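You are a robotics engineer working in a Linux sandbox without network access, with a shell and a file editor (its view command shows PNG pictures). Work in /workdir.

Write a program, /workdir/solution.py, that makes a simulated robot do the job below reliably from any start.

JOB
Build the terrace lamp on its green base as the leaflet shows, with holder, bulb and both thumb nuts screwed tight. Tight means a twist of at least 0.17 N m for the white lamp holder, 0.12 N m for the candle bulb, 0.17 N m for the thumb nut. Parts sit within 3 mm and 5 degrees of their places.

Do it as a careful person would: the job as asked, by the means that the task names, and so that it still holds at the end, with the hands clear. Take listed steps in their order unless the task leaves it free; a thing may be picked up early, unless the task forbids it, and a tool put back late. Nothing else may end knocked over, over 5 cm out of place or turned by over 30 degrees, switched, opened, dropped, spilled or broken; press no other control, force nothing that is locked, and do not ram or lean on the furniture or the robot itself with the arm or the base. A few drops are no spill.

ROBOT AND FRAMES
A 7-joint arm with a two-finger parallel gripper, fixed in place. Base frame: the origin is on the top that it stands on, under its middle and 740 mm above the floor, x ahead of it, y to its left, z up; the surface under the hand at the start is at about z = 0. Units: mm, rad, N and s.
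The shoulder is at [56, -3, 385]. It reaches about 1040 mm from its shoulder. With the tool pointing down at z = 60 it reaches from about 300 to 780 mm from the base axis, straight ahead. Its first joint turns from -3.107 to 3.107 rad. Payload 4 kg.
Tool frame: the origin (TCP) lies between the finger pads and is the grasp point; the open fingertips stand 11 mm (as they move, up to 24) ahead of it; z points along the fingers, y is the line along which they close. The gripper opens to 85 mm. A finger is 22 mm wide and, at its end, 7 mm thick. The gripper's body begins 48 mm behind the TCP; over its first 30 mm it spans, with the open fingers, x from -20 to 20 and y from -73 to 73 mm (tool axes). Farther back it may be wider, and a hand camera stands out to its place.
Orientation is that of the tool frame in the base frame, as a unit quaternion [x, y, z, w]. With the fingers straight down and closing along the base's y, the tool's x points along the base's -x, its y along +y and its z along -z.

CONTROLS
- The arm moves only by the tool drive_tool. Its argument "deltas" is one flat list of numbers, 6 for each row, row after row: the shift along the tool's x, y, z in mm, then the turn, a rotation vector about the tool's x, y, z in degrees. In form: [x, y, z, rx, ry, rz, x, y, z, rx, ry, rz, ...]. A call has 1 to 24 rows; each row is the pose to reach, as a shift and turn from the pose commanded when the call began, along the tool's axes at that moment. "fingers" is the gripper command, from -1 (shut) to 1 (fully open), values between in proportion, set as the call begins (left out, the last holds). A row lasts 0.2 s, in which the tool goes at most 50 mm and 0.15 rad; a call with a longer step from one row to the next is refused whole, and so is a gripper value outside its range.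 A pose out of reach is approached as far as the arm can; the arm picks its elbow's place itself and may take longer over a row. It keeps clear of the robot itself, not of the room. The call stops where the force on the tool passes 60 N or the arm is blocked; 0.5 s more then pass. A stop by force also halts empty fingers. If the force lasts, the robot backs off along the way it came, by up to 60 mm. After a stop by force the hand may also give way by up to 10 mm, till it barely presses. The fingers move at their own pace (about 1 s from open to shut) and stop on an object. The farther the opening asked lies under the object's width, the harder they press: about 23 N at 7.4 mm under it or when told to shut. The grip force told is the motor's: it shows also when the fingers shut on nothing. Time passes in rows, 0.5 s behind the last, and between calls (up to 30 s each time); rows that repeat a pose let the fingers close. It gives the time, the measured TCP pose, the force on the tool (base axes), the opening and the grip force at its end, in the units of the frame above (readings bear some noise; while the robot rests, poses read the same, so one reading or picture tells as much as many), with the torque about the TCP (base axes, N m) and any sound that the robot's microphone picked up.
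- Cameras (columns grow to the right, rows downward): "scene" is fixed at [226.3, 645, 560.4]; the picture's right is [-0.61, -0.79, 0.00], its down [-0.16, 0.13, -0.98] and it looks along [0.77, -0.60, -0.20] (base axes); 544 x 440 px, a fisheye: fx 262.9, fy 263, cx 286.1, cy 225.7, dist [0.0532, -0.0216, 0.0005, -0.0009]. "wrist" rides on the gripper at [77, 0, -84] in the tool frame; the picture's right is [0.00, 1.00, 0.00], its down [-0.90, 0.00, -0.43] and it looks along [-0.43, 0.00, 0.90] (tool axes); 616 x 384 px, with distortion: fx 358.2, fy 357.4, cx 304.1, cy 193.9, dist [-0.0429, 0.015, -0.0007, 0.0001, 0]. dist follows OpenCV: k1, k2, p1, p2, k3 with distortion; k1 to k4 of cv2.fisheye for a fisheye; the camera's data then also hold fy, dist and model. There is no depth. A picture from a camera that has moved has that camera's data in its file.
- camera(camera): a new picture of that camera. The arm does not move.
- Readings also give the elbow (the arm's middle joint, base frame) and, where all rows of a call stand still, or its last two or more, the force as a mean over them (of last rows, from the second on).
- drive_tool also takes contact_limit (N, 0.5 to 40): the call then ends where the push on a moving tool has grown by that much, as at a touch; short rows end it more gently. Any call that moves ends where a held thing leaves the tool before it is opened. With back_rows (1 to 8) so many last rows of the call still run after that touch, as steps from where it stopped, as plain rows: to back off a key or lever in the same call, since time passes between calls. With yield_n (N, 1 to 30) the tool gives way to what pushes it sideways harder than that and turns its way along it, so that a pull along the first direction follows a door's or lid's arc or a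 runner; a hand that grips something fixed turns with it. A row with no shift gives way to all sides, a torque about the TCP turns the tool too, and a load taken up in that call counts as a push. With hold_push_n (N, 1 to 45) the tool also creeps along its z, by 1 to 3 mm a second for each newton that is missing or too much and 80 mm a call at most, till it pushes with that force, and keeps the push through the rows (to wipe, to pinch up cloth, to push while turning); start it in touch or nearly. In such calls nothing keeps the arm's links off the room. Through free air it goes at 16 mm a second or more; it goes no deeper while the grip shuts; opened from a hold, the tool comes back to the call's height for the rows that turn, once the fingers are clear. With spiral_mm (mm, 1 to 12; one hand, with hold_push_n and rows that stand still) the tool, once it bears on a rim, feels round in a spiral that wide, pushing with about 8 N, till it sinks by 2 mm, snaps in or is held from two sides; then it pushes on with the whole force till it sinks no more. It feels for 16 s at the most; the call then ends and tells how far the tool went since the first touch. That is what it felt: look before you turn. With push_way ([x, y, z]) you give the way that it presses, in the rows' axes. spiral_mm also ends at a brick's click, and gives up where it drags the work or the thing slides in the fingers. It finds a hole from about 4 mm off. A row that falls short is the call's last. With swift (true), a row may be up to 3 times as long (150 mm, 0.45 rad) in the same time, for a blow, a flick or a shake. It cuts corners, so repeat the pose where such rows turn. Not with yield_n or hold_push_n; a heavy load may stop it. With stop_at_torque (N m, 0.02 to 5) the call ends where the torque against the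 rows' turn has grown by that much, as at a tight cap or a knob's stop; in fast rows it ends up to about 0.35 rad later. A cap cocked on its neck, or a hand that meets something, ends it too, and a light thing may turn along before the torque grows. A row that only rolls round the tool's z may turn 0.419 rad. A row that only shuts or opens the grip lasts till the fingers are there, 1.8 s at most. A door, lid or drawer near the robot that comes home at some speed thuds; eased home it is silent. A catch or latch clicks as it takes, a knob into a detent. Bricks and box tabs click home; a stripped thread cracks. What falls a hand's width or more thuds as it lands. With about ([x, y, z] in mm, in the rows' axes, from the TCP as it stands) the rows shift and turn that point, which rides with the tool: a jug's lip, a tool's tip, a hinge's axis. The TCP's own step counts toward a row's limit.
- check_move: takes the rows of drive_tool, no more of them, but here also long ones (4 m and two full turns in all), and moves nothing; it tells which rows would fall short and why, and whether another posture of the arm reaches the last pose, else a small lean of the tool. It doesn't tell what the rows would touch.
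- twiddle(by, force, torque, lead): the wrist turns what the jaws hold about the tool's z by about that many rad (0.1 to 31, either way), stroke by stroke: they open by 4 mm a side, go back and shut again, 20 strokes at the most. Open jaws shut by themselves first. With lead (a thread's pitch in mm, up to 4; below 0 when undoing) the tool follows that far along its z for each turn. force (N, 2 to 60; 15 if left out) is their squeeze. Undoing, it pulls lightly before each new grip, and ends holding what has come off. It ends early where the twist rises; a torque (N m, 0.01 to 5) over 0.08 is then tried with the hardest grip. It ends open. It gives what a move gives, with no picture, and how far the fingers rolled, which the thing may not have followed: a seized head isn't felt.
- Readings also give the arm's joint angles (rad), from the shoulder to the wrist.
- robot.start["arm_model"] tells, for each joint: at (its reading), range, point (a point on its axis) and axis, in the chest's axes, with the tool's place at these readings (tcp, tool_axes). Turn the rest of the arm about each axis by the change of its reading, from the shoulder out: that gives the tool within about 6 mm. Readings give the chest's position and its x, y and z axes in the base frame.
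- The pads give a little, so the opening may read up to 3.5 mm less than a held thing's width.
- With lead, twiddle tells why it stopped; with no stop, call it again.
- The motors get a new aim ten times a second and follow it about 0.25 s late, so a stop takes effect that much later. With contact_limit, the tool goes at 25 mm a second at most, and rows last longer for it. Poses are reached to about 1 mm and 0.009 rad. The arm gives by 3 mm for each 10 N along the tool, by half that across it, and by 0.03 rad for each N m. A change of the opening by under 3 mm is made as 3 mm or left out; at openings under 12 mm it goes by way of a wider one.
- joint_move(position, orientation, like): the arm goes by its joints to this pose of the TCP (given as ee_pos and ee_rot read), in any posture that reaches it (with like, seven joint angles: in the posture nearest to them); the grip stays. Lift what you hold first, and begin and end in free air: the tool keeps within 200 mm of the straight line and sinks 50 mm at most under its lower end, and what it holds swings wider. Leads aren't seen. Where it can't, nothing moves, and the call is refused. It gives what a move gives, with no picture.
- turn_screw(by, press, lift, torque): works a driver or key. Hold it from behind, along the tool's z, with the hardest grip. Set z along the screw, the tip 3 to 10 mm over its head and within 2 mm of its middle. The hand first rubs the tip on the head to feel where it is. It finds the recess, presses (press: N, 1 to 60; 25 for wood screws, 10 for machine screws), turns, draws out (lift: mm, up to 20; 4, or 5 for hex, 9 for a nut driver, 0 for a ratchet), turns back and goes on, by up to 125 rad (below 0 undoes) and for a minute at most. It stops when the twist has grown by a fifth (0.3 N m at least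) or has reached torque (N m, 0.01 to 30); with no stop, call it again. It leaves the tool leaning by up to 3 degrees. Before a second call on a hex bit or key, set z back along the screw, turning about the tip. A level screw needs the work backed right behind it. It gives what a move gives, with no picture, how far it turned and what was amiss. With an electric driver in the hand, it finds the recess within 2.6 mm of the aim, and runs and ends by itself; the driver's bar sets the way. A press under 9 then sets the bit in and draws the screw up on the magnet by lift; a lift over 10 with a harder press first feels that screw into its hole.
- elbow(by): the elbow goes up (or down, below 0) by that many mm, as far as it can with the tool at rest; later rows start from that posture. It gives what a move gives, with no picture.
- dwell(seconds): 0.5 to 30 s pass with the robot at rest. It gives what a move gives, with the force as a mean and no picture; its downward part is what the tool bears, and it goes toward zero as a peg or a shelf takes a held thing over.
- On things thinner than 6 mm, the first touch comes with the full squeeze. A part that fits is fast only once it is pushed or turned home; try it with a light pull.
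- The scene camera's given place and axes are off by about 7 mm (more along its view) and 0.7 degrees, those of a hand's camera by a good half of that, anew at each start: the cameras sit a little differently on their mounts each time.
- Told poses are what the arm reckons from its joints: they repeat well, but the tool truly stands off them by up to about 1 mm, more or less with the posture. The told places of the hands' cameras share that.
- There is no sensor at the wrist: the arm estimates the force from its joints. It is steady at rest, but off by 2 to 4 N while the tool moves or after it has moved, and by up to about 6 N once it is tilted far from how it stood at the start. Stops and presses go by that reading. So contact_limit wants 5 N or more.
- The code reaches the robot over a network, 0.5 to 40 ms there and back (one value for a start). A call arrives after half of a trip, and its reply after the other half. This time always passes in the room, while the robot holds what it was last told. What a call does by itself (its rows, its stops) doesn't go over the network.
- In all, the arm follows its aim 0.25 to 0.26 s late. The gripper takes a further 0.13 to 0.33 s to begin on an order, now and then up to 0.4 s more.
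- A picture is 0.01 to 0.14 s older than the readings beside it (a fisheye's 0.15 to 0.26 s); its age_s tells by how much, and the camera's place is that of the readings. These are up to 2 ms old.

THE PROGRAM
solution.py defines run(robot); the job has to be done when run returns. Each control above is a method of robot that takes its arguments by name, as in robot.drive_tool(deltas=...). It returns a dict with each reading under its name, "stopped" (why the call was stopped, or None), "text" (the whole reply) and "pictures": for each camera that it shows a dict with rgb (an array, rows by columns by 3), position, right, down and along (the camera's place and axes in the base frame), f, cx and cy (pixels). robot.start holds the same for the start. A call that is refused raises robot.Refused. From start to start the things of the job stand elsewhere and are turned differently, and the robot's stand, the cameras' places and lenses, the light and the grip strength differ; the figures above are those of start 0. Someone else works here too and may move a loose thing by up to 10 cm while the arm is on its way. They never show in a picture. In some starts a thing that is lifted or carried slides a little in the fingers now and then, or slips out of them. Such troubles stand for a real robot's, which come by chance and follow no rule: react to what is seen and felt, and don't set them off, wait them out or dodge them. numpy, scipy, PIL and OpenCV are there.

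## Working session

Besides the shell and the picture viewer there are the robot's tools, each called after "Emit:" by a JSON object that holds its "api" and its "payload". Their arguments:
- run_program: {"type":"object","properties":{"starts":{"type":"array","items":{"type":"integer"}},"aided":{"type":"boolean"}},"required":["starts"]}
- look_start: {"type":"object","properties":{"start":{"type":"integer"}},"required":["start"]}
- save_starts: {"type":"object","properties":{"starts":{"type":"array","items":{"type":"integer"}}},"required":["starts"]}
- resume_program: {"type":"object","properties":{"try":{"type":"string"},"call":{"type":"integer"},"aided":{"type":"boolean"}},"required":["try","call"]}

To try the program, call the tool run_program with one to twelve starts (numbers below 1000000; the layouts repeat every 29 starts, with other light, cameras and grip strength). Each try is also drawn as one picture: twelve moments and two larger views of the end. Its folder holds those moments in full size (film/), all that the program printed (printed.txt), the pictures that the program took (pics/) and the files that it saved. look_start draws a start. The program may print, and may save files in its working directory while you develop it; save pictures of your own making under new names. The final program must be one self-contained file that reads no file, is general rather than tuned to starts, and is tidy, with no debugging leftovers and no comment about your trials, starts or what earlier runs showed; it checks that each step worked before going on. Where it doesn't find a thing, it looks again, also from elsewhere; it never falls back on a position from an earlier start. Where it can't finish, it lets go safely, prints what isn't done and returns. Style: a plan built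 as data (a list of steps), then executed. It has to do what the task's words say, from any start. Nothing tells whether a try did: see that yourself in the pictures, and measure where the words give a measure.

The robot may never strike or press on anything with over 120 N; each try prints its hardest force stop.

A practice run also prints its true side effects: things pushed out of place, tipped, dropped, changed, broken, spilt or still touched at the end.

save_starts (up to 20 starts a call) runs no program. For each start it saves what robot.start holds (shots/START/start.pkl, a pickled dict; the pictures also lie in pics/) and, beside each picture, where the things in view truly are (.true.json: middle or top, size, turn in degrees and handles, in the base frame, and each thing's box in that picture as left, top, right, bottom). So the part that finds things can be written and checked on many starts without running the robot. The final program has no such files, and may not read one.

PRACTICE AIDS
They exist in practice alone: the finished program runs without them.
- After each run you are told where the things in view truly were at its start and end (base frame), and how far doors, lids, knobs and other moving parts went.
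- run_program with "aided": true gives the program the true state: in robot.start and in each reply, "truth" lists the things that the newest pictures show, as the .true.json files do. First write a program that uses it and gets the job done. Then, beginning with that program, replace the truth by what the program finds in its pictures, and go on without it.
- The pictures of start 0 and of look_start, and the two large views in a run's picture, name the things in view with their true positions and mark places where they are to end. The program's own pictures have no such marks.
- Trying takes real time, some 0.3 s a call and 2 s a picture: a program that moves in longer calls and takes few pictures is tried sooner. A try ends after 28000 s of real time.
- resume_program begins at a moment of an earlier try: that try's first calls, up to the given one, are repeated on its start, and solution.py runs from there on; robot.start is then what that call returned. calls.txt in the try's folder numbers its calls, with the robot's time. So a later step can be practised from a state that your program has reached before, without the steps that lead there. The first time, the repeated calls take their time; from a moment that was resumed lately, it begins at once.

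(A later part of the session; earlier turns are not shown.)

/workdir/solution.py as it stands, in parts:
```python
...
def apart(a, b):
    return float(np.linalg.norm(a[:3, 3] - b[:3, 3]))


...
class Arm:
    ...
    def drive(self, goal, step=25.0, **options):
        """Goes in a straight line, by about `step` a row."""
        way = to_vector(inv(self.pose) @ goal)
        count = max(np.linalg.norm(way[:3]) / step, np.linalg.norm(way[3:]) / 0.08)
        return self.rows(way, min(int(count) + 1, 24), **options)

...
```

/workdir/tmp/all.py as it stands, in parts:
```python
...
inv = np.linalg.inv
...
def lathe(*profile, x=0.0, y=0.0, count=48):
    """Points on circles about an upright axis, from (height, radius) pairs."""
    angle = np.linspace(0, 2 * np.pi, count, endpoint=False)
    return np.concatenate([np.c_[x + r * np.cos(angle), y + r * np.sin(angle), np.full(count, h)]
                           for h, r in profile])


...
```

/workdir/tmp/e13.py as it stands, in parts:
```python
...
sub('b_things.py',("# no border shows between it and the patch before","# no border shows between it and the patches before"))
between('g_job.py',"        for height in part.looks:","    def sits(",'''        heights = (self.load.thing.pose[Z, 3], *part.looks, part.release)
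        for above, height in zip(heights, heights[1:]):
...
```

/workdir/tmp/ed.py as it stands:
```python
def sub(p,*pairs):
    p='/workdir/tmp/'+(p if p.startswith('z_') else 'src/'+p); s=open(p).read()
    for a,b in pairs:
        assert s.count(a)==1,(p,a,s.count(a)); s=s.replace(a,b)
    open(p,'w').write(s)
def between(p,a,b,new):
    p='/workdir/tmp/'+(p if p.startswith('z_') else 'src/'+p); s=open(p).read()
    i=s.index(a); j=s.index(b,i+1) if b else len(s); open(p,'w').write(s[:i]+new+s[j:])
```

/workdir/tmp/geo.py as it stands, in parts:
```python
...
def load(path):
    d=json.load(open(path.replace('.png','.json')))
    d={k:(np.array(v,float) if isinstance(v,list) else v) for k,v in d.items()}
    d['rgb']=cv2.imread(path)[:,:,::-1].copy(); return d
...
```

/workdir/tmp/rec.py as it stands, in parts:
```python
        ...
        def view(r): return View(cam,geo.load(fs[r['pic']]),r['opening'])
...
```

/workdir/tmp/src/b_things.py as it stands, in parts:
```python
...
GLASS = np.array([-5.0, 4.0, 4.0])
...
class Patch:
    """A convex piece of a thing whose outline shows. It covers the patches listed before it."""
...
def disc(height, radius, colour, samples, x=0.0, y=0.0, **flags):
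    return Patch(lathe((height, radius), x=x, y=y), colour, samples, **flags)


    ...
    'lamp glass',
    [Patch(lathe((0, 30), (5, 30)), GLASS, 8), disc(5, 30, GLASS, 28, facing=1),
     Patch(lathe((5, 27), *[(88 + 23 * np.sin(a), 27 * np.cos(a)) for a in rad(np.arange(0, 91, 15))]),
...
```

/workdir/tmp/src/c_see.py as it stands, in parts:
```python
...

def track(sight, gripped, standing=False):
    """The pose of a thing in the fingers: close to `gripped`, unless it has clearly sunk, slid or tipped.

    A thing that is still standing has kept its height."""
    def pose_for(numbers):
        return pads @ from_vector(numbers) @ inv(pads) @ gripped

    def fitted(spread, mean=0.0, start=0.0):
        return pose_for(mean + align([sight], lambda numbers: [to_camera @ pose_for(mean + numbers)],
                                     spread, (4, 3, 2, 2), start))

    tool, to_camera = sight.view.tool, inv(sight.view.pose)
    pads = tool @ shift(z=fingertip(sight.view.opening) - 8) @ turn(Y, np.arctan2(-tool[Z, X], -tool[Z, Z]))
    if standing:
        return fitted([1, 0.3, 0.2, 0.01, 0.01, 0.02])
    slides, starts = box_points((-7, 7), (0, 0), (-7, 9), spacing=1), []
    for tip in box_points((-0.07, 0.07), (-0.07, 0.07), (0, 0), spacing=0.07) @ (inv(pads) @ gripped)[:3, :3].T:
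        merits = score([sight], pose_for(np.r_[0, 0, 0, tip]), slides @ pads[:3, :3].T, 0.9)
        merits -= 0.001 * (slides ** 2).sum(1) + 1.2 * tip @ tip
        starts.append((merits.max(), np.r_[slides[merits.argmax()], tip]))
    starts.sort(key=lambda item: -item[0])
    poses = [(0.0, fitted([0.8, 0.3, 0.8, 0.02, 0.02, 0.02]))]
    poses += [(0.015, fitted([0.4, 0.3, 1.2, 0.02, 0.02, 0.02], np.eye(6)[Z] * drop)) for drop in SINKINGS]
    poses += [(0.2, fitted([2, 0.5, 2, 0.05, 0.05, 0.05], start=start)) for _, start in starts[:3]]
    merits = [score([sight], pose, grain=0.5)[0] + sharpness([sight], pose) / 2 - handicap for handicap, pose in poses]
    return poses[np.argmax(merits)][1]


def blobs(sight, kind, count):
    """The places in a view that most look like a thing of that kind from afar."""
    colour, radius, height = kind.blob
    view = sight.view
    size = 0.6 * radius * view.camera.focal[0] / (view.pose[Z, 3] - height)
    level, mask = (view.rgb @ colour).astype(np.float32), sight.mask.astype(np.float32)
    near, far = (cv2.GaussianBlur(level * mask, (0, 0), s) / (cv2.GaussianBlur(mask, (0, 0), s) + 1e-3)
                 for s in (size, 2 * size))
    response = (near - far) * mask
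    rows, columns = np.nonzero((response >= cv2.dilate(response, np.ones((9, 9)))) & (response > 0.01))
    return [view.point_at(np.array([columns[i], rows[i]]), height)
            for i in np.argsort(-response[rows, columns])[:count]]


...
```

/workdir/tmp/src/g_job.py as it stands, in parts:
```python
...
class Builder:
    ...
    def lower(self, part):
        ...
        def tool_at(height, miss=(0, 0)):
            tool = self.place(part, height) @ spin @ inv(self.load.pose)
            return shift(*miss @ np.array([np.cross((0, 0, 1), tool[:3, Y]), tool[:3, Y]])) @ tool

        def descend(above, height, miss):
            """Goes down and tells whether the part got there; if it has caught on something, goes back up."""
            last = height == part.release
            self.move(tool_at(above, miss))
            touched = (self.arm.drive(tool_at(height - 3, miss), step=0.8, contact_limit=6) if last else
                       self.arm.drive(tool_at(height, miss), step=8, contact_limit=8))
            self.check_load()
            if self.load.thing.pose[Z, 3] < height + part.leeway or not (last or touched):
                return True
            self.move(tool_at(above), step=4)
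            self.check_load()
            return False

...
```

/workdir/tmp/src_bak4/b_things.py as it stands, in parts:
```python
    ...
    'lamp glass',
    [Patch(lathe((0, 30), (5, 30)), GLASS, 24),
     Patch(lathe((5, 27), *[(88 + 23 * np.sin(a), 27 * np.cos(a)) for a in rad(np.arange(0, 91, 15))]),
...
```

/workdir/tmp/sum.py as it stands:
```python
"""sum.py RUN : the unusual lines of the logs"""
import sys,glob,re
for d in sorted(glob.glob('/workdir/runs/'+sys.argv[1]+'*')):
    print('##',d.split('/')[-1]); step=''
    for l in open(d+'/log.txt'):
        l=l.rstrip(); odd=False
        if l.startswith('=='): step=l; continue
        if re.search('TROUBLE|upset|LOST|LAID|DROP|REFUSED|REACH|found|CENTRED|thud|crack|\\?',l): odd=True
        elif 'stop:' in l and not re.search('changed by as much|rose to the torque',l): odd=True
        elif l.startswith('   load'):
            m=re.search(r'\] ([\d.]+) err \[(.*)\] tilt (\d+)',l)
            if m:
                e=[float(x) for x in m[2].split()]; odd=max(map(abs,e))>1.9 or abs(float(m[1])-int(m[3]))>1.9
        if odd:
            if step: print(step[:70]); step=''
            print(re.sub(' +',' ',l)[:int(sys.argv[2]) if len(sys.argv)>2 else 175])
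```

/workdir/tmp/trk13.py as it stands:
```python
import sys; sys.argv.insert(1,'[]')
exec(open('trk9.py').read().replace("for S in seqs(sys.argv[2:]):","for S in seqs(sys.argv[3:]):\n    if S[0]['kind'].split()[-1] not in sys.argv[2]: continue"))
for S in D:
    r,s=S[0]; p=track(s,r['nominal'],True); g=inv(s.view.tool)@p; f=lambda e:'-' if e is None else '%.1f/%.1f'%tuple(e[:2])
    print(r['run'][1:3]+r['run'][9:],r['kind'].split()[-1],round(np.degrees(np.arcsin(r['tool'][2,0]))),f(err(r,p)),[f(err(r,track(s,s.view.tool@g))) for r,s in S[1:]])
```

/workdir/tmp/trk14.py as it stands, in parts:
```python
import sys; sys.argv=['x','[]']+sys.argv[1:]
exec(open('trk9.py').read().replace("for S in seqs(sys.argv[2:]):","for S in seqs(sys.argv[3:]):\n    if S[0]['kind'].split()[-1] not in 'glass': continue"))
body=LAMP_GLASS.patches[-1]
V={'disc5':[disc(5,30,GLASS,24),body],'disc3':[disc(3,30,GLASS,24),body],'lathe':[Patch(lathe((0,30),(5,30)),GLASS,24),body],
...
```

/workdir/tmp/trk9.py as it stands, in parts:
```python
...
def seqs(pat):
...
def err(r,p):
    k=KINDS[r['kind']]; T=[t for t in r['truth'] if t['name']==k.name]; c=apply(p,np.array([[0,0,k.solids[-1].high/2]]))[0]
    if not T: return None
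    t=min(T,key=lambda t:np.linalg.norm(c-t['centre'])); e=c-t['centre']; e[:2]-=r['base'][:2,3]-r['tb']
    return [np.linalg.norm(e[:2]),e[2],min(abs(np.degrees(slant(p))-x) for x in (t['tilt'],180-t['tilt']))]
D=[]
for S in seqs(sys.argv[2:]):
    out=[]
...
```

```bash
cd /workdir/tmp; python - <<'E'
from ed import *
sub('src/b_things.py',("[Patch(lathe((0, 30), (5, 30)), GLASS, 8), disc(5, 30, GLASS, 28, facing=1),","[Patch(lathe((0, 30), (5, 30)), GLASS, 24),"))
E
cat dev.py rec.py | head -70; export OMP_NUM_THREADS=1; python trk13.py glass 051 050 049 048
```

```text
"""development helpers: load the modules as one namespace, load saved pictures, draw overlays"""
import sys, glob, json, os, time, re
sys.path[:0]=['/workdir/tmp']
import geo
from lay import layout
SRC=sorted(glob.glob('/workdir/tmp/src/*.py'))
exec(compile(''.join(open(f).read() for f in SRC),'/workdir/tmp/all.py','exec'))
open('/workdir/tmp/all.py','w').write(''.join(open(f).read() for f in SRC))
np.set_printoptions(precision=2,suppress=True,linewidth=200)
def load_run(d,opening=85.1):
    fs=sorted(glob.glob(d+'/pics/*wrist.png')); ps=[geo.load(f) for f in fs]
    told=Camera.told_pose(ps[0]); R=turn(Y,np.pi)
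    tool=moved_to(R,told[:3,3]-R[:3,:3]@[76.7,0,-85.4])
    cam=Camera(ps[0],tool)
    return cam,[View(cam,p,opening) for p in ps[1:]],fs[1:]
def draw(view,items,centre=None,half=(60,45),k=3,label=''):
    im=np.clip(view.rgb[:,:,::-1]*115,0,255).astype(np.uint8)
    if centre is None: o=np.zeros(2); size=(int(616*k),int(384*k))
    else: o=view.pixels(np.array([centre]))[0]-half; size=(int(2*half[0]*k),int(2*half[1]*k))
    im=cv2.warpAffine(im,np.array([[k,0,-o[0]*k],[0,k,-o[1]*k]],float),size,flags=cv2.INTER_CUBIC)
    for patches,pose,*mask in items:
        s=Sight(view,patches,mask[0] if mask else view.open_to_view()); ol=s.outline(inv(view.pose)@pose,2)
        px=view.pixels(apply(pose,ol.points)); ok=sample(s.mask,px[None])[0]
        for q,v in zip((px-o)*k,ok):
            if np.abs(q).max()<1e4: cv2.circle(im,(int(q[0]*16),int(q[1]*16)),14,(255,0,255) if v else (255,128,0),-1,cv2.LINE_AA,4)
    cv2.putText(im,label,(4,14),0,.5,(0,255,255),1,cv2.LINE_AA)
    return im
def truth(start,kind): return [t for t in layout(start%29) if t['name']==kind.name]
"""rec.py RUN [filter-expr] [cols] : overlays of the recorded fits"""
from dev import *
from t8 import KINDS, load_scene
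import pickle
def records(d):
    R=pickle.load(open(d+'/rec.pkl','rb')); S,_=load_scene(d)
    fs=sorted(glob.glob(d+'/pics/*wrist.png')); ps=[geo.load(f) for f in fs[:8]]
    cam=Camera(ps[0],np.eye(4)); cam.told_mount=S['told']; cam.mount=shift(z=1.05*(int(d.split('/')[-1][:3])<=50))@S['mount']
    for p in ps[1:]: cam.develop(p)
    class Rec(dict):
        def view(r): return View(cam,geo.load(fs[r['pic']]),r['opening'])
        def scene(r):
            sc=Scene(); sc.things=[Thing(KINDS[n],p) for n,p in r['things']]
            me=min([t for t in sc.things if t.kind.name==r['kind']],key=lambda t:apart(t.pose,r['pose'])); return sc,me
    return [Rec(r,run=d.split('/')[-1]) for r in R]
def picture(r,pose=None,half=(150,110),k=1.5):
    v=r.view(); sc,me=r.scene(); base=[t for t in sc.things if t.kind is BASE][0]; pose=r['pose'] if pose is None else pose
    return draw(v,[(me.kind.patches,pose,sc.sight(v,me).mask),(BASE.patches,base.pose,sc.sight(v,base).mask)],middle_of(me.kind.patches,pose),half,k,f"{r['run'][4:]} p{r['pic']} {r['tag']}")
if __name__=='__main__':
    R=[r for d in sorted(glob.glob('/workdir/runs/'+sys.argv[1]+'*')) if os.path.exists(d+'/rec.pkl') and os.path.exists(d+'/scene.pkl') for r in records(d)]
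    R=[r for r in R if eval(sys.argv[2] if len(sys.argv)>2 else '1',{},dict(r))]
    half=eval(sys.argv[4]) if len(sys.argv)>4 else (150,110)
    geo.sheet([picture(r,half=half,k=230/half[0]) for r in R[:16]],'/workdir/tmp/a.png',int(sys.argv[3]) if len(sys.argv)>3 else 4)
48206 glass 0 1.3/-0.6 ['0.6/0.1', '0.5/-0.3', '1.0/0.5', '1.1/-0.4']
48208 glass 0 1.5/-0.6 ['1.6/-1.5', '1.6/-0.8', '1.9/-0.9', '1.6/-0.9']
48209 glass 0 0.3/-0.6 ['0.2/-3.4', '0.2/-3.5', '0.2/0.2', '0.3/-0.2']
48228 glass 15 1.2/-0.5 ['0.7/0.4', '0.7/-0.5', '1.7/0.2', '0.7/0.1']
48229 glass 0 0.7/-0.7 ['0.3/0.3', '0.1/-0.5', '0.8/0.1', '0.9/-0.5']
50209 glass 0 0.4/-0.5 ['1.1/0.1', '1.0/-0.4', '0.7/0.1', '1.1/-0.1']
50221 glass -15 1.8/-0.3 ['2.1/-8.8', '2.0/-8.7', '1.7/-8.3', '1.9/-8.4']
50225 glass 0 1.5/-0.8 ['0.7/-0.8', '0.7/-0.2', '0.5/-0.2', '1.1/-1.2']
50231 glass -15 0.3/-0.7 ['0.8/-0.3', '0.9/-0.6', '0.9/-0.8', '0.7/-3.9']
51210 glass -15 2.2/-0.0 ['0.3/0.4', '0.2/0.7', '1.3/-8.4', '1.7/-8.1']
51220 glass -15 0.6/19.3 ['0.4/-0.6', '0.6/0.0', '0.5/0.6', '1.0/2.3']
51221 glass -15 2.0/-0.2 ['1.9/-8.0', '1.8/-8.8', '2.1/-9.0', '1.5/-8.2']
51225 glass 10 1.4/-0.3 ['1.6/-0.7', '2.0/-0.7', '1.1/-0.5', '1.2/-0.6']
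51290 glass 10 0.5/-0.5 ['0.8/0.4', '0.5/-0.3', '1.0/-0.5', '0.2/-0.1']
51291 glass 10 1.3/-0.3 ['1.2/0.2', '0.9/0.0', '1.2/0.2', '1.3/-0.6']
51292 glass -15 0.7/0.2 ['0.7/0.0', '0.2/0.0', '0.7/-3.7', '0.4/-0.0']
51293 glass 10 1.8/0.4 ['1.8/0.3', '2.3/0.0', '1.8/0.1', '1.3/0.0']
51294 glass 0 0.8/-0.8 ['1.0/-0.1', '1.5/-0.1', '1.4/-0.4', '1.3/-0.7']
51295 glass 10 0.7/-0.5 ['0.8/-0.4', '0.9/0.2', '1.1/-0.5', '0.5/-0.4']Traceback (most recent call last):
  File "<stdin>", line 2, in <module>
  File "/workdir/tmp/ed.py", line 2, in sub
    p='/workdir/tmp/'+(p if p.startswith('z_') else 'src/'+p); s=open(p).read()
                                                                 ~~~~^^^
FileNotFoundError: [Errno 2] No such file or directory: '/workdir/tmp/src/src/b_things.py'
```

```bash
cd /workdir/tmp; python - <<'E'
from ed import *
sub('b_things.py',("[Patch(lathe((0, 30), (5, 30)), GLASS, 8), disc(5, 30, GLASS, 28, facing=1),","[Patch(lathe((0, 30), (5, 30)), GLASS, 24),"))
E
cat > trk15.py <<'E'
import sys; sys.argv=['x','[]']+sys.argv[1:]
exec(open('trk9.py').read().replace("for S in seqs(sys.argv[2:]):","for S in seqs(sys.argv[3:]):\n    if S[0]['kind'].split()[-1] not in sys.argv[2]: continue"))
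import dev, inspect
src=open('src/c_see.py').read(); a=src.index('def track'); b=src.index('def blobs')
exec(src[a:b].replace('def track','def track2').replace('return poses[np.argmax(merits)][1]','return [p for _,p in poses],np.array(merits)+[h for h,_ in poses]'),vars(dev))
out=[]
for S in D:
    r,s=S[0]; g=inv(s.view.tool)@track(s,r['nominal'],True)
    for r,s in S[1:]:
        P,M=dev.track2(s,s.view.tool@g); E=[err(r,p) for p in P]
        if E[0] is None or E[0][2]>30: continue
        out.append((r['run'][1:3]+r['run'][9:]+'p%d'%r['pic'],r['kind'].split()[-1],M,np.array(E)))
pickle.dump(out,open('trk15_%s.pkl'%sys.argv[2].replace(',','_'),'wb'))
E
export OMP_NUM_THREADS=1; python trk15.py glass,guard,holder 051 050 049 048 & python trk15.py bulb,nut,gasket 051 050 049 048; wait; ls *.pkl
```

```text
trk11_048_start20.pkl
trk11_050.pkl
trk15_bulb_nut_gasket.pkl
trk15_glass_guard_holder.pkl
```

```bash
cd /workdir/tmp; cat > trk16.py <<'E'
import pickle, numpy as np
np.set_printoptions(precision=2,suppress=True,linewidth=200)
D=pickle.load(open('trk15_bulb_nut_gasket.pkl','rb'))+pickle.load(open('trk15_glass_guard_holder.pkl','rb'))
SK=np.arange(3,24,2.5)
for h0,h1,hf in [(0.015,0,0.2),(0.03,0,0.2),(0.015,0.003,0.2),(0.03,0.003,0.2),(0.05,0,0.2),(0.04,0.004,0.2),(0.08,0,0.2),(0.015,0.01,0.25)]:
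    H=np.r_[0,h0+h1*SK,[hf]*3]; bad=[]
    for n,k,M,E in D:
        e=E[np.argmax(M-H)]
        if (abs(e[1])>2.2 or e[0]>2.4) and not(n.startswith('48225') and k=='bulb'): bad.append(f'{n}{k[:2]} {e[0]:.1f}/{e[1]:.1f}')
    print(h0,h1,hf,len(D),len(bad),bad)
print()
for n,k,M,E in D:
    if abs(E[0][1])>2.2: i=np.argmin(np.abs(E[:10,1])); print(n,k,'true sink',round(E[0][1],1),'gain',round(M[i]-M[0],3),end=' | ')
E
python trk16.py
```

```text
0.015 0 0.2 487 25 ['48209p28bu 5.2/-1.1', '48209p29bu 4.7/-1.0', '48209p30bu 5.9/-0.4', '48209p31bu 5.6/-0.9', '48229p35bu 0.3/2.3', '48229p36bu 0.1/2.4', '48229p37bu 0.7/2.2', '48229p38bu 0.8/2.8', '48206p63gu 0.7/-5.9', '48209p58gu 0.4/-3.3', '48209p59gu 0.4/-3.1', '50221p79gl 2.1/-3.7', '50221p80gl 2.0/-3.6', '50221p81gl 1.7/-3.2', '50221p82gl 1.9/-3.4', '50231p56gl 2.6/-3.8', '50231p57gl 2.7/-4.1', '50231p58gl 2.2/-4.2', '50231p59gl 2.6/-3.5', '51210p64gl 1.0/-2.9', '51210p65gl 1.0/-2.7', '51210p66gl 1.1/-3.1', '51221p57gl 1.7/-2.8', '51221p58gl 1.7/-3.6', '51221p60gl 1.3/-3.1']
0.03 0 0.2 487 22 ['48209p28bu 5.2/-1.1', '48209p29bu 4.7/-1.0', '48209p30bu 5.9/-0.4', '48209p31bu 5.6/-0.9', '48229p35bu 0.3/2.3', '48229p36bu 0.1/2.4', '48229p37bu 0.7/2.2', '48229p38bu 0.8/2.8', '48206p63gu 0.7/-5.9', '48209p58gu 0.4/-3.3', '48209p59gu 0.4/-3.1', '50221p79gl 2.1/-3.7', '50221p80gl 2.0/-3.6', '50221p81gl 1.7/-3.2', '50221p82gl 1.9/-3.4', '50231p56gl 2.6/-3.8', '50231p57gl 2.7/-4.1', '50231p58gl 2.2/-4.2', '50231p59gl 2.6/-3.5', '51210p66gl 1.1/-3.1', '51221p57gl 1.7/-2.8', '51221p58gl 1.7/-3.6']
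0.015 0.003 0.2 487 22 ['48209p28bu 5.2/-1.1', '48209p29bu 4.7/-1.0', '48209p30bu 5.9/-0.4', '48209p31bu 5.6/-0.9', '48229p35bu 0.3/2.3', '48229p36bu 0.1/2.4', '48229p37bu 0.7/2.2', '48229p38bu 0.8/2.8', '48206p63gu 0.7/-5.9', '48209p58gu 0.4/-3.3', '48209p59gu 0.4/-3.1', '50221p79gl 2.1/-3.7', '50221p80gl 2.0/-3.6', '50221p81gl 1.7/-3.2', '50221p82gl 1.9/-3.4', '50231p56gl 2.6/-3.8', '50231p57gl 2.7/-4.1', '50231p58gl 2.2/-4.2', '50231p59gl 2.6/-3.5', '51210p66gl 1.1/-3.1', '51221p57gl 1.7/-2.8', '51221p58gl 1.7/-3.6']
0.03 0.003 0.2 487 23 ['48209p28bu 5.2/-1.1', '48209p29bu 4.7/-1.0', '48209p30bu 5.9/-0.4', '48209p31bu 5.6/-0.9', '48229p35bu 0.3/2.3', '48229p36bu 0.1/2.4', '48229p37bu 0.7/2.2', '48229p38bu 0.8/2.8', '48206p63gu 0.7/-5.9', '48209p58gu 0.4/-3.3', '48209p59gu 0.4/-3.1', '48221p17ho 1.7/2.7', '50221p79gl 2.1/-3.7', '50221p80gl 2.0/-3.6', '50221p81gl 1.7/-3.2', '50221p82gl 1.9/-3.4', '50231p56gl 2.6/-3.8', '50231p57gl 2.7/-4.1', '50231p58gl 2.2/-4.2', '50231p59gl 2.6/-3.5', '51210p66gl 1.1/-3.1', '51221p57gl 1.7/-2.8', '51221p58gl 1.7/-3.6']
0.05 0 0.2 487 20 ['48209p28bu 5.2/-1.1', '48209p29bu 4.7/-1.0', '48209p30bu 5.9/-0.4', '48209p31bu 5.6/-0.9', '48229p35bu 0.3/2.3', '48229p36bu 0.1/2.4', '48229p37bu 0.7/2.2', '48229p38bu 0.8/2.8', '48206p63gu 0.7/-5.9', '48209p58gu 0.4/-3.3', '48209p59gu 0.4/-3.1', '48221p17ho 1.7/2.7', '50221p79gl 2.1/-3.7', '50221p81gl 1.7/-3.2', '50221p82gl 1.9/-3.4', '50231p56gl 2.6/-3.8', '50231p57gl 2.7/-4.1', '51210p66gl 1.1/-3.1', '51221p57gl 1.7/-2.8', '51221p58gl 1.7/-3.6']
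0.04 0.004 0.2 487 19 ['48209p28bu 5.2/-1.1', '48209p29bu 4.7/-1.0', '48209p30bu 5.9/-0.4', '48209p31bu 5.6/-0.9', '48229p35bu 0.3/2.3', '48229p36bu 0.1/2.4', '48229p37bu 0.7/2.2', '48229p38bu 0.8/2.8', '48206p63gu 0.7/-5.9', '48209p58gu 0.4/-3.3', '48209p59gu 0.4/-3.1', '48221p17ho 1.7/2.7', '50221p81gl 1.7/-3.2', '50221p82gl 1.9/-3.4', '50231p56gl 2.6/-3.8', '50231p57gl 2.7/-4.1', '51210p66gl 1.1/-3.1', '51221p57gl 1.7/-2.8', '51221p58gl 1.7/-3.6']
0.08 0 0.2 487 13 ['48209p28bu 5.2/-1.1', '48209p29bu 4.7/-1.0', '48209p30bu 5.9/-0.4', '48209p31bu 5.6/-0.9', '48229p35bu 0.3/2.3', '48229p36bu 0.1/2.4', '48229p37bu 0.7/2.2', '48229p38bu 0.8/2.8', '48206p63gu 0.7/-5.9', '48209p58gu 0.1/2.7', '48209p59gu 0.2/2.9', '48221p17ho 1.7/2.7', '50231p57gl 2.7/-4.1']
0.015 0.01 0.25 487 23 ['48209p28bu 5.2/-1.1', '48209p29bu 4.7/-1.0', '48209p30bu 5.9/-0.4', '48209p31bu 5.3/-3.6', '48229p35bu 0.3/2.3', '48229p36bu 0.1/2.4', '48229p37bu 0.7/2.2', '48229p38bu 0.8/2.8', '48206p63gu 0.7/-5.9', '48209p58gu 0.1/2.7', '48221p17ho 1.7/2.7', '50221p79gl 2.1/-3.7', '50221p80gl 2.0/-3.6', '50221p81gl 1.7/-3.2', '50221p82gl 1.9/-3.4', '50231p56gl 2.6/-3.8', '50231p57gl 2.7/-4.1', '50231p58gl 2.2/-4.2', '50231p59gl 2.6/-3.5', '51210p66gl 1.1/-3.1', '51221p57gl 1.7/-2.8', '51221p58gl 1.7/-3.6', '51221p60gl 1.3/-3.1']

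48209p28 bulb true sink -4.3 gain 0.0 | 48209p29 bulb true sink -3.8 gain 0.0 | 48209p30 bulb true sink -3.3 gain 0.0 | 48209p31 bulb true sink -3.6 gain 0.0 | 48225p34 bulb true sink -12.6 gain 0.0 | 48225p35 bulb true sink -12.9 gain 0.0 | 48225p36 bulb true sink -12.1 gain 0.0 | 48225p37 bulb true sink -12.6 gain 0.0 | 48229p35 bulb true sink 2.3 gain -0.009 | 48229p36 bulb true sink 2.4 gain -0.019 | 48229p37 bulb true sink 2.2 gain -0.045 | 48229p38 bulb true sink 2.8 gain -0.184 | 48209p58 guard true sink 2.7 gain 0.044 | 48209p59 guard true sink 2.9 gain 0.045 | 48209p60 guard true sink 2.6 gain 0.087 | 48209p61 guard true sink 3.4 gain 0.116 | 48221p15 holder true sink 3.1 gain 0.451 | 48221p16 holder true sink 2.6 gain 0.072 | 48221p17 holder true sink 2.7 gain -0.123 | 48221p18 holder true sink 4.8 gain 0.597 | 50221p15 holder true sink 3.2 gain 0.498 | 50221p16 holder true sink 3.0 gain 0.057 | 50221p18 holder true sink 4.0 gain 0.624 | 50225p57 guard true sink 7.1 gain 0.254 | 50225p58 guard true sink 6.9 gain 0.281 | 50225p59 guard true sink 6.8 gain 0.252 | 50225p60 guard true sink 6.6 gain 0.172 | 51220p63 glass true sink 19.0 gain 0.485 | 51220p64 glass true sink 19.6 gain 0.503 | 51220p65 glass true sink 18.6 gain 0.6 | 51220p66 glass true sink 19.0 gain 0.573 | 51221p66 guard true sink 2.9 gain 0.149 | 51221p67 guard true sink 3.3 gain 0.264 | 51221p68 guard true sink 3.4 gain 0.222 | 51221p69 guard true sink 3.1 gain 0.233 | 
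```

```bash
cd /workdir/tmp; python - <<'E'
from ed import *
sub('c_see.py',("poses += [(0.015, fitted","poses += [(0.04, fitted"))
sub('g_job.py',("""            touched = (self.arm.drive(tool_at(height - 3, miss), step=0.8, contact_limit=6) if last else
                       self.arm.drive(tool_at(height, miss), step=8, contact_limit=8))
""","""            beyond = 3 + apart(self.load.pose, self.load.gripped)
            touched = (self.arm.drive(tool_at(height - beyond, miss), step=0.8, contact_limit=6) if last else
                       self.arm.drive(tool_at(height, miss), step=8, contact_limit=8))
"""))
E
cat build.sh; cd ..; tmp/build.sh tmp/z_dev.py tmp/z_drop.py; python -c "
import ast;ast.parse(open('solution.py').read())"
```

```text
#!/bin/sh
cd /workdir; cat tmp/src/*.py $@ > solution.py; python -m pyflakes solution.py 2>/dev/null; python -c "import ast;ast.parse(open('solution.py').read())"; wc -l solution.py
1719 solution.py
```

Emit:
{"api": "run_program", "payload": {"starts": [296,297,298,299,300,301], "aided": true}}

```text
start 296: the program ran to its end; ended at 948 s after 379 calls; force stops 0; side effects: none; picture: runs/052_start296/film.png
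truly, at the start (base frame, mm): red gasket middle [375.0, 134.0, 15.0], turned -45.0 degrees; lamp glass middle [698.0, 206.0, 56.0], turned -113.0 degrees; brass guard middle [747.0, 435.0, 64.0], turned -49.0 degrees; white lamp holder middle [347.0, 201.0, 16.0], turned 29.0 degrees; candle bulb middle [641.0, 42.0, 18.0], turned -70.0 degrees; thumb nut middle [446.0, 55.0, 7.0], turned -22.0 degrees; thumb nut middle [554.0, 369.0, 7.0], turned 138.0 degrees
truly, at the end (base frame, mm): red gasket middle [544.0, 219.0, 39.0], turned -150.0 degrees; lamp glass middle [544.0, 219.0, 97.0], turned -96.0 degrees; brass guard middle [670.0, 440.0, 40.0], turned 27.0 degrees; white lamp holder middle [544.0, 219.0, 52.0], turned -7.0 degrees; candle bulb middle [544.0, 219.0, 92.0], turned -54.0 degrees; thumb nut middle [446.0, 55.0, 7.0], turned -22.0 degrees; thumb nut middle [554.0, 369.0, 7.0], turned 138.0 degrees; leaflet middle [349.0, 452.0, 133.0], turned 47.0 degrees
Could not put the guard over the glass and the studs: the hand has no room to take the brass guard.
Not done: put the guard over the glass and the studs; set the first thumb nut on its stud; screw the first thumb nut tight; set the second thumb nut on its stud; screw the second thumb nut tight; take the hand away

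start 297: the program ran to its end; ended at 1421 s after 830 calls; force stops 0; side effects: none; picture: runs/052_start297/film.png
truly, at the start (base frame, mm): red gasket middle [640.0, -230.0, 15.0], turned 90.0 degrees; lamp glass middle [313.0, -8.0, 56.0], turned 57.0 degrees; brass guard middle [163.0, -229.0, 64.0], turned 55.0 degrees; white lamp holder middle [620.0, -92.0, 16.0], turned -176.0 degrees; candle bulb middle [780.0, -150.0, 18.0], turned 79.0 degrees; thumb nut middle [479.0, 88.0, 7.0], turned -162.0 degrees; thumb nut middle [317.0, -140.0, 7.0], turned 26.0 degrees; leaflet middle [552.0, -378.0, 133.0], turned 178.0 degrees
truly, at the end (base frame, mm): red gasket middle [460.0, -169.0, 39.0], turned 66.0 degrees; lamp glass middle [460.0, -170.0, 97.0], turned 27.0 degrees; brass guard middle [460.0, -170.0, 110.0], turned -180.0 degrees; white lamp holder middle [460.0, -170.0, 52.0], turned 174.0 degrees; candle bulb middle [460.0, -170.0, 92.0], turned 4.0 degrees; thumb nut middle [526.0, -170.0, 57.0], turned 153.0 degrees; thumb nut middle [394.0, -170.0, 57.0], turned -83.0 degrees; leaflet middle [552.0, -378.0, 133.0], turned 178.0 degrees
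The lamp is built.

start 298: the program ran to its end; ended at 1680 s after 997 calls; force stops 0; side effects: none; picture: runs/052_start298/film.png
truly, at the start (base frame, mm): red gasket middle [488.0, -21.0, 15.0], turned -137.0 degrees; lamp glass middle [697.0, -259.0, 56.0], turned -120.0 degrees; brass guard middle [619.0, -397.0, 64.0], turned -140.0 degrees; white lamp holder middle [619.0, -47.0, 16.0], turned -33.0 degrees; candle bulb middle [385.0, -142.0, 18.0], turned 145.0 degrees; thumb nut middle [476.0, -301.0, 7.0], turned 25.0 degrees; thumb nut middle [758.0, -316.0, 7.0], turned 10.0 degrees
truly, at the end (base frame, mm): red gasket middle [573.0, -190.0, 39.0], turned 50.0 degrees; lamp glass middle [574.0, -191.0, 97.0], turned 109.0 degrees; brass guard middle [573.0, -190.0, 110.0], turned -45.0 degrees; white lamp holder middle [573.0, -191.0, 52.0], turned -49.0 degrees; candle bulb middle [573.0, -191.0, 92.0], turned -25.0 degrees; thumb nut middle [619.0, -237.0, 57.0], turned 4.0 degrees; thumb nut middle [526.0, -144.0, 57.0], turned 12.0 degrees
The lamp is built.

start 299: the program ran to its end; ended at 1512 s after 878 calls; force stops 0; side effects: none; picture: runs/052_start299/film.png
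truly, at the start (base frame, mm): red gasket middle [170.0, 260.0, 15.0], turned 0.0 degrees; lamp glass middle [146.0, 588.0, 56.0], turned -174.0 degrees; brass guard middle [304.0, 722.0, 64.0], turned 1.0 degrees; white lamp holder middle [254.0, 248.0, 16.0], turned 13.0 degrees; candle bulb middle [317.0, 102.0, 18.0], turned -131.0 degrees; thumb nut middle [416.0, 408.0, 7.0], turned 25.0 degrees; thumb nut middle [240.0, 612.0, 7.0], turned -18.0 degrees; leaflet middle [-23.0, 523.0, 133.0], turned 95.0 degrees
truly, at the end (base frame, mm): red gasket middle [230.0, 441.0, 39.0], turned -94.0 degrees; lamp glass middle [230.0, 440.0, 97.0], turned -174.0 degrees; brass guard middle [230.0, 440.0, 110.0], turned -90.0 degrees; candle bulb middle [230.0, 440.0, 92.0], turned -107.0 degrees; thumb nut middle [230.0, 374.0, 57.0], turned -108.0 degrees; thumb nut middle [230.0, 506.0, 57.0], turned -114.0 degrees; leaflet middle [-23.0, 523.0, 133.0], turned 95.0 degrees
The lamp is built.

start 300: the program ran to its end; ended at 1627 s after 926 calls; force stops 0; side effects: none; picture: runs/052_start300/film.png
truly, at the start (base frame, mm): red gasket middle [312.0, 280.0, 15.0], turned -85.0 degrees; lamp glass middle [648.0, 298.0, 56.0], turned -25.0 degrees; brass guard middle [818.0, 193.0, 64.0], turned -78.0 degrees; white lamp holder middle [538.0, 345.0, 16.0], turned -107.0 degrees; candle bulb middle [252.0, 229.0, 18.0], turned 4.0 degrees; thumb nut middle [520.0, 109.0, 7.0], turned -157.0 degrees; thumb nut middle [393.0, 96.0, 7.0], turned 31.0 degrees; leaflet middle [436.0, 509.0, 133.0], turned 2.0 degrees
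truly, at the end (base frame, mm): 
The lamp is built.

start 301: the program ran to its end; ended at 1637 s after 967 calls; force stops 0; side effects: none; picture: runs/052_start301/film.png
truly, at the start (base frame, mm): red gasket middle [254.0, -722.0, 15.0], turned 39.0 degrees; lamp glass middle [0.0, -525.0, 56.0], turned 139.0 degrees; brass guard middle [24.0, -321.0, 64.0], turned 40.0 degrees; white lamp holder middle [373.0, -459.0, 16.0], turned 105.0 degrees; candle bulb middle [221.0, -429.0, 18.0], turned 163.0 degrees; thumb nut middle [54.0, -482.0, 7.0], turned -34.0 degrees; thumb nut middle [135.0, -349.0, 7.0], turned 152.0 degrees
truly, at the end (base frame, mm): red gasket middle [170.0, -551.0, 39.0], turned -6.0 degrees; lamp glass middle [170.0, -551.0, 97.0], turned 163.0 degrees; brass guard middle [170.0, -550.0, 110.0], turned 135.0 degrees; white lamp holder middle [170.0, -552.0, 52.0], turned 98.0 degrees; candle bulb middle [170.0, -552.0, 92.0], turned 11.0 degrees; thumb nut middle [216.0, -598.0, 57.0], turned 140.0 degrees; thumb nut middle [123.0, -505.0, 57.0], turned 113.0 degrees
The lamp is built.
```

```bash
cd /workdir; python tmp/sum.py 052 170
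```

```text
## 052_start296
== set the holder on the base c36 t68.6 cpu40
 DROP white lamp holder rise from [-152.2 126.1 80.5] c52
 TROUBLE the white lamp holder has slipped out c56 p15 w0.0 ['mount', 'lower', 'carry_over', 'check_load']
== set the holder on the base c64 t139.3 cpu42
 examined upset white lamp holder 0 err [ 0.8 -0.1 -0.5] tilt 0 p19
== set the bulb in the holder c124 t311.3 cpu48
 load p35 c144 w34.8 [ 0.3 -0. -0.3] [-0.5 -0.2 -0.5] at [ -38.4 -155.7 26.7] 101.7 err [0. 2.3 0.2] tilt 101
== lay the gasket round the collar c186 t488.4 cpu51
 DROP red gasket low from [ 1.1 -0.2 139.9] c218
 TROUBLE the red gasket has slipped out c220 p51 w0.0 ['lower', '<genexpr>', 'descend', 'check_load']
== put the guard over the glass and the studs c271 t619.3 cpu55
 DROP brass guard way from [124.8 6.6 156.1] c288
 TROUBLE the brass guard has slipped out c293 p66 w0.0 ['mount', 'lower', 'carry_over', 'check_load']
== put the guard over the glass and the studs c301 t676.3 cpu65
 examined upset brass guard 119 err [ 0.5 -0.1 0.2] tilt 119 p70
 TROUBLE the hand has no room to take the brass guard c311 p70 w84.9 ['mount', 'take', 'relay_for']
== put the guard over the glass and the studs c313 t713.8 cpu77
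 examined upset brass guard 119 err [0.4 0.1 0.2] tilt 119 p73
 TROUBLE the hand has no room to take the brass guard c322 p73 w84.9 ['mount', 'take', 'relay_for']
== put the guard over the glass and the studs c324 t752.6 cpu89
 examined upset brass guard 119 err [0.3 0.2 0.2] tilt 119 p76
 TROUBLE the hand has no room to take the brass guard c333 p76 w84.9 ['mount', 'take', 'relay_for']
== put the guard over the glass and the studs c335 t791.1 cpu101
 examined upset brass guard 119 err [0.4 0.2 0.2] tilt 119 p79
 TROUBLE the hand has no room to take the brass guard c344 p79 w84.9 ['mount', 'take', 'relay_for']
== put the guard over the glass and the studs c346 t829.6 cpu113
 examined upset brass guard 119 err [ 0.4 -0.1 0.2] tilt 119 p82
 TROUBLE the hand has no room to take the brass guard c355 p82 w84.9 ['mount', 'take', 'relay_for']
== put the guard over the glass and the studs c357 t868.4 cpu127
 examined upset brass guard 119 err [ 0.4 -0.1 0.2] tilt 119 p85
 TROUBLE the hand has no room to take the brass guard c366 p85 w84.9 ['mount', 'take', 'relay_for']
== put the guard over the glass and the studs c368 t908.0 cpu139
 examined upset brass guard 119 err [0.4 0. 0.2] tilt 119 p88
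 TROUBLE the hand has no room to take the brass guard c377 p88 w84.9 ['mount', 'take', 'relay_for']
## 052_start297
== find the base and the parts c0 t0.0 cpu0
 TROUBLE the leaflet is nowhere to be seen c26 p8 w85.1 ['survey', 'find_leaflet']
== set the bulb in the holder c112 t292.3 cpu39
 LAID 102 c149
 examined upset candle bulb 101 err [ 0.3 -1. 0. ] tilt 101 p40
 load p43 c174 w34.6 [ 0.1 -0. -0.1] [-0.9 -0.1 -1.3] at [173. 149.8 27.1] 101.6 err [ 0.1 -2.4 0.5] tilt 101
 DROP candle bulb low from [ 0. 0.5 100.3] c183
 load p45 c185 w19.4 [-0.1 -0. 0.1] [12.7 0.1 12.8] at [-0.3 -0.2 82. ] 0.3 err [-0.8 -0.4 23.9] tilt 0
 [186] drive_tool stop: stopped in row 1: the held thing left the tool; the commanded pose is [-0.3, -1.8, 1.9]
 TROUBLE stopped in row 1: the held thing left the tool; the commande c186 p45 w0.0 ['<genexpr>', 'descend', 'move', 'expect_no']
== lay the gasket round the collar c213 t558.6 cpu53
 DROP red gasket above from [ -0.6 -0.2 149.9] c241
 TROUBLE the red gasket has slipped out c243 p56 w0.0 ['mount', 'lower', 'carry_over', 'check_load']
== put the guard over the glass and the studs c293 t669.4 cpu58
 DROP brass guard low from [ -0.7 0.2 100.3] c321
 TROUBLE the brass guard has slipped out c323 p73 w0.0 ['lower', '<genexpr>', 'descend', 'check_load']
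== put the guard over the glass and the studs c331 t731.0 cpu68
 examined upset brass guard 4 err [-0.2 -0.8 -0.3] tilt 4 p83
## 052_start298
== find the base and the parts c0 t0.0 cpu0
 TROUBLE the leaflet is nowhere to be seen c25 p8 w85.1 ['survey', 'find_leaflet']
== set the holder on the base c61 t117.6 cpu39
 DROP white lamp holder above from [ -0.1 0.6 150. ] c78
 TROUBLE the white lamp holder has slipped out c80 p23 w0.0 ['mount', 'lower', 'carry_over', 'check_load']
== set the holder on the base c88 t187.0 cpu42
 examined upset LOST white lamp holder 90 err [-15.6 96.4 -29. ] tilt 0 p27
 found white lamp holder [ 546.9 -105.6 27. ] err [-14.1 95.2 -29. ] tilt 0 p28
 examined upset LOST white lamp holder 90 err [-14.1 95.2 -29. ] tilt 0 p31
 TROUBLE it is not clear how the white lamp holder lies c110 p31 w85.1 ['mount', 'take', 'locate']
== set the bulb in the holder c135 t351.9 cpu52
 DROP candle bulb way from [ 20.7 69.4 194.4] c162
 TROUBLE the candle bulb has slipped out c169 p42 w0.0 ['mount', 'lower', 'carry_over', 'check_load']
== set the bulb in the holder c177 t423.5 cpu56
 examined upset LOST candle bulb 0 err [142.1 342.3 81.9] tilt 102 p52
 found candle bulb [ 393.1 -549.2 26.4] err [-0.5 1.1 -0. ] tilt 102 p62
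 examined upset candle bulb 101 err [-0.4 1. 0. ] tilt 102 p65
== lay the gasket round the collar c311 t778.8 cpu91
 load p81 c333 w5.1 [-0.3 -0. 0.1] [-0.5 0.2 -0.6] at [180.4 -60.3 12.2] 0.3 err [ 0.1 2. -0.4] tilt 1
 REFUSED joint_move it found no way there; nothing moved
== stand the glass on the gasket c356 t842.2 cpu94
 DROP lamp glass way from [-57.7 -16.3 156. ] c375
 TROUBLE the lamp glass has slipped out c378 p89 w0.0 ['mount', 'lower', 'carry_over', 'check_load']
== stand the glass on the gasket c386 t892.6 cpu96
 examined upset lamp glass 92 err [-0. 1.1 0. ] tilt 92 p93
 load p97 c413 w53.6 [0.1 0.2 0.2] [ 0.2 -0.2 2.8] at [215.4 259.6 177. ] 91.9 err [-0.9 1. -2.9] tilt 92
 LAID 92 c420
 examined upset lamp glass 92 err [-0.4 0.7 -0. ] tilt 92 p101
## 052_start299
== set the holder on the base c34 t60.9 cpu36
 TROUBLE the fingers missed the white lamp holder c44 p13 w0.0 ['mount', 'take', 'lift', 'shut']
== set the holder on the base c48 t108.3 cpu37
 TROUBLE the white lamp holder is not where it was c52 p14 w43.5 ['take', 'lift', 'reach', 'watch']
== set the holder on the base c54 t114.4 cpu39
 examined upset white lamp holder 0 err [ 0.3 0.1 -0.5] tilt 0 p17
== set the bulb in the holder c113 t281.4 cpu45
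 DROP candle bulb rise from [-355.8 -124. 106.7] c136
 TROUBLE the candle bulb has slipped out c140 p34 w0.0 ['take', 'lay_down', 'carry_over', 'check_load']
== set the bulb in the holder c148 t356.0 cpu51
 examined upset candle bulb 101 err [ 1.3 -0.9 0. ] tilt 102 p38
 LAID 102 c182
 examined upset candle bulb 101 err [ 0.5 -0.2 0. ] tilt 101 p46
== lay the gasket round the collar c247 t632.4 cpu65
 DROP red gasket way from [-112.8 35. 149.7] c272
 TROUBLE the red gasket has slipped out c277 p63 w0.0 ['mount', 'lower', 'carry_over', 'check_load']
== lay the gasket round the collar c285 t697.5 cpu67
 examined upset red gasket 16 err [ 0.7 -0.4 0.6] tilt 15 p67
 load p71 c313 w4.8 [-0.5 -0.1 -0.7] [-0.8 0.3 0.4] at [ -0.2 -0.8 149.2] 0.8 err [0.3 0.4 0.6] tilt 3
 load p73 c321 w4.8 [-0.6 -0.1 -0.8] [-0.8 0.3 0.5] at [ -0. 0.1 120.5] 0.2 err [ 0.5 -0.3 0.8] tilt 3
== put the guard over the glass and the studs c364 t804.0 cpu73
 DROP brass guard way from [136.2 -35.1 155.5] c382
 TROUBLE the brass guard has slipped out c387 p87 w0.0 ['mount', 'lower', 'carry_over', 'check_load']
== put the guard over the glass and the studs c395 t863.4 cpu82
 examined upset brass guard 0 err [ 0.9 -0.3 -0.5] tilt 0 p91
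## 052_start300
== set the holder on the base c34 t63.8 cpu40
 DROP white lamp holder rise from [ -46.7 -125. 79.9] c50
 TROUBLE the white lamp holder has slipped out c54 p15 w0.0 ['mount', 'lower', 'carry_over', 'check_load']
== set the holder on the base c62 t134.4 cpu42
 examined upset white lamp holder 0 err [ 1.2 0.4 -0.5] tilt 0 p19
== set the bulb in the holder c121 t302.7 cpu49
 LAID 102 c152
 examined upset candle bulb 102 err [ 1.1 -0.3 0. ] tilt 101 p40
 load p44 c180 w34.4 [ 0.1 -0.2 -0.2] [-0.1 -0.2 -0.1] at [ -0.3 1.1 150.3] 0.2 err [ 0.5 -0.4 -2. ] tilt 1
== lay the gasket round the collar c217 t561.1 cpu64
 DROP red gasket rise from [179. -61.7 93.8] c242
 TROUBLE the red gasket has slipped out c248 p58 w0.0 ['mount', 'lower', 'carry_over', 'check_load']
== lay the gasket round the collar c256 t632.8 cpu66
 examined upset red gasket 0 err [ 1.3 0.6 -0.5] tilt 180 p62
 load p65 c279 w4.8 [ 0.3 -0.1 -0.4] [-0.9 0. -0.7] at [141.8 -67.8 0.6] 0.3 err [-0.7 0.5 -0.2] tilt 180
 load p66 c286 w4.8 [-0.1 -0.1 -0.2] [-0.4 0. 0. ] at [ 0. -1.2 150.5] 0.4 err [-0.1 0.3 -0.3] tilt 180
 load p67 c290 w4.8 [-0.1 -0.1 -0.3] [-0.4 0.1 0. ] at [ 0.2 -0.6 140.2] 0.2 err [-0.3 0.8 0.4] tilt 180
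 load p68 c294 w4.4 [-0.1 -0.1 -0.4] [-0.5 0.1 -0. ] at [ 0.6 -0.5 121.5] 0.1 err [ 0.2 0.7 -0.3] tilt 180
== put the guard over the glass and the studs c339 t748.0 cpu72
 DROP brass guard rise from [-326.9 27.3 80.6] c356
 TROUBLE the brass guard has slipped out c363 p82 w0.0 ['mount', 'lower', 'carry_over', 'check_load']
== put the guard over the glass and the studs c371 t804.7 cpu81
 examined upset LOST brass guard 0 p92
 found brass guard [817.8 211.5 -0. ] p95
 examined upset brass guard 0 p98
## 052_start301
== set the bulb in the holder c84 t232.5 cpu44
 load p27 c107 w34.4 [-0.1 -0.1 0.2] [-0.5 0.1 -0.2] at [ 10. -114.7 26.5] 101.5 err [ 2. -0.6 -0.2] tilt 101
 DROP candle bulb rise from [ 10.6 -115.1 106.1] c111
 TROUBLE the candle bulb has slipped out c119 p28 w0.0 ['mount', 'lower', 'carry_over', 'check_load']
== set the bulb in the holder c128 t309.5 cpu48
 examined upset candle bulb 101 err [1.8 0. 0. ] tilt 102 p32
== lay the gasket round the collar c198 t505.9 cpu56
 CENTRED True
== stand the glass on the gasket c287 t652.8 cpu59
 DROP lamp glass rise from [138.5 100.5 80. ] c306
 TROUBLE the lamp glass has slipped out c310 p65 w0.0 ['mount', 'lower', 'carry_over', 'check_load']
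== stand the glass on the gasket c318 t699.4 cpu62
 examined upset lamp glass 0 err [ 0.9 -0.9 -0.5] tilt 0 p69
 load p77 c360 w54.2 [-0.3 -0.1 0. ] [-0.2 0.4 -0.1] at [ 0.2 -0. 40.7] 0.2 err [-0.4 1.5 -6.2] tilt 1
== put the guard over the glass and the studs c365 t766.5 cpu67
 DROP brass guard rise from [266.9 -60.4 80.3] c381
 TROUBLE the brass guard has slipped out c387 p82 w0.0 ['mount', 'lower', 'carry_over', 'check_load']
== put the guard over the glass and the studs c395 t817.7 cpu76
 examined upset LOST brass guard 0 err [ 147.1 -231.6 45.2] tilt 0 p92
 found brass guard [ 25.1 -319.5 -0. ] err [ 1.1 1.5 -0.5] tilt 0 p94
 examined upset brass guard 0 err [ 1.1 0.2 -0.5] tilt 0 p97
== set the second thumb nut on its stud c712 t1290.0 cpu127
 TROUBLE the thumb nut is not where it was c722 p119 w32.9 ['take', 'lift', 'reach', 'watch']
== set the second thumb nut on its stud c724 t1305.3 cpu129
 examined upset thumb nut 0 err [ 1.3 -0.1 0. ] tilt 0 p122
```

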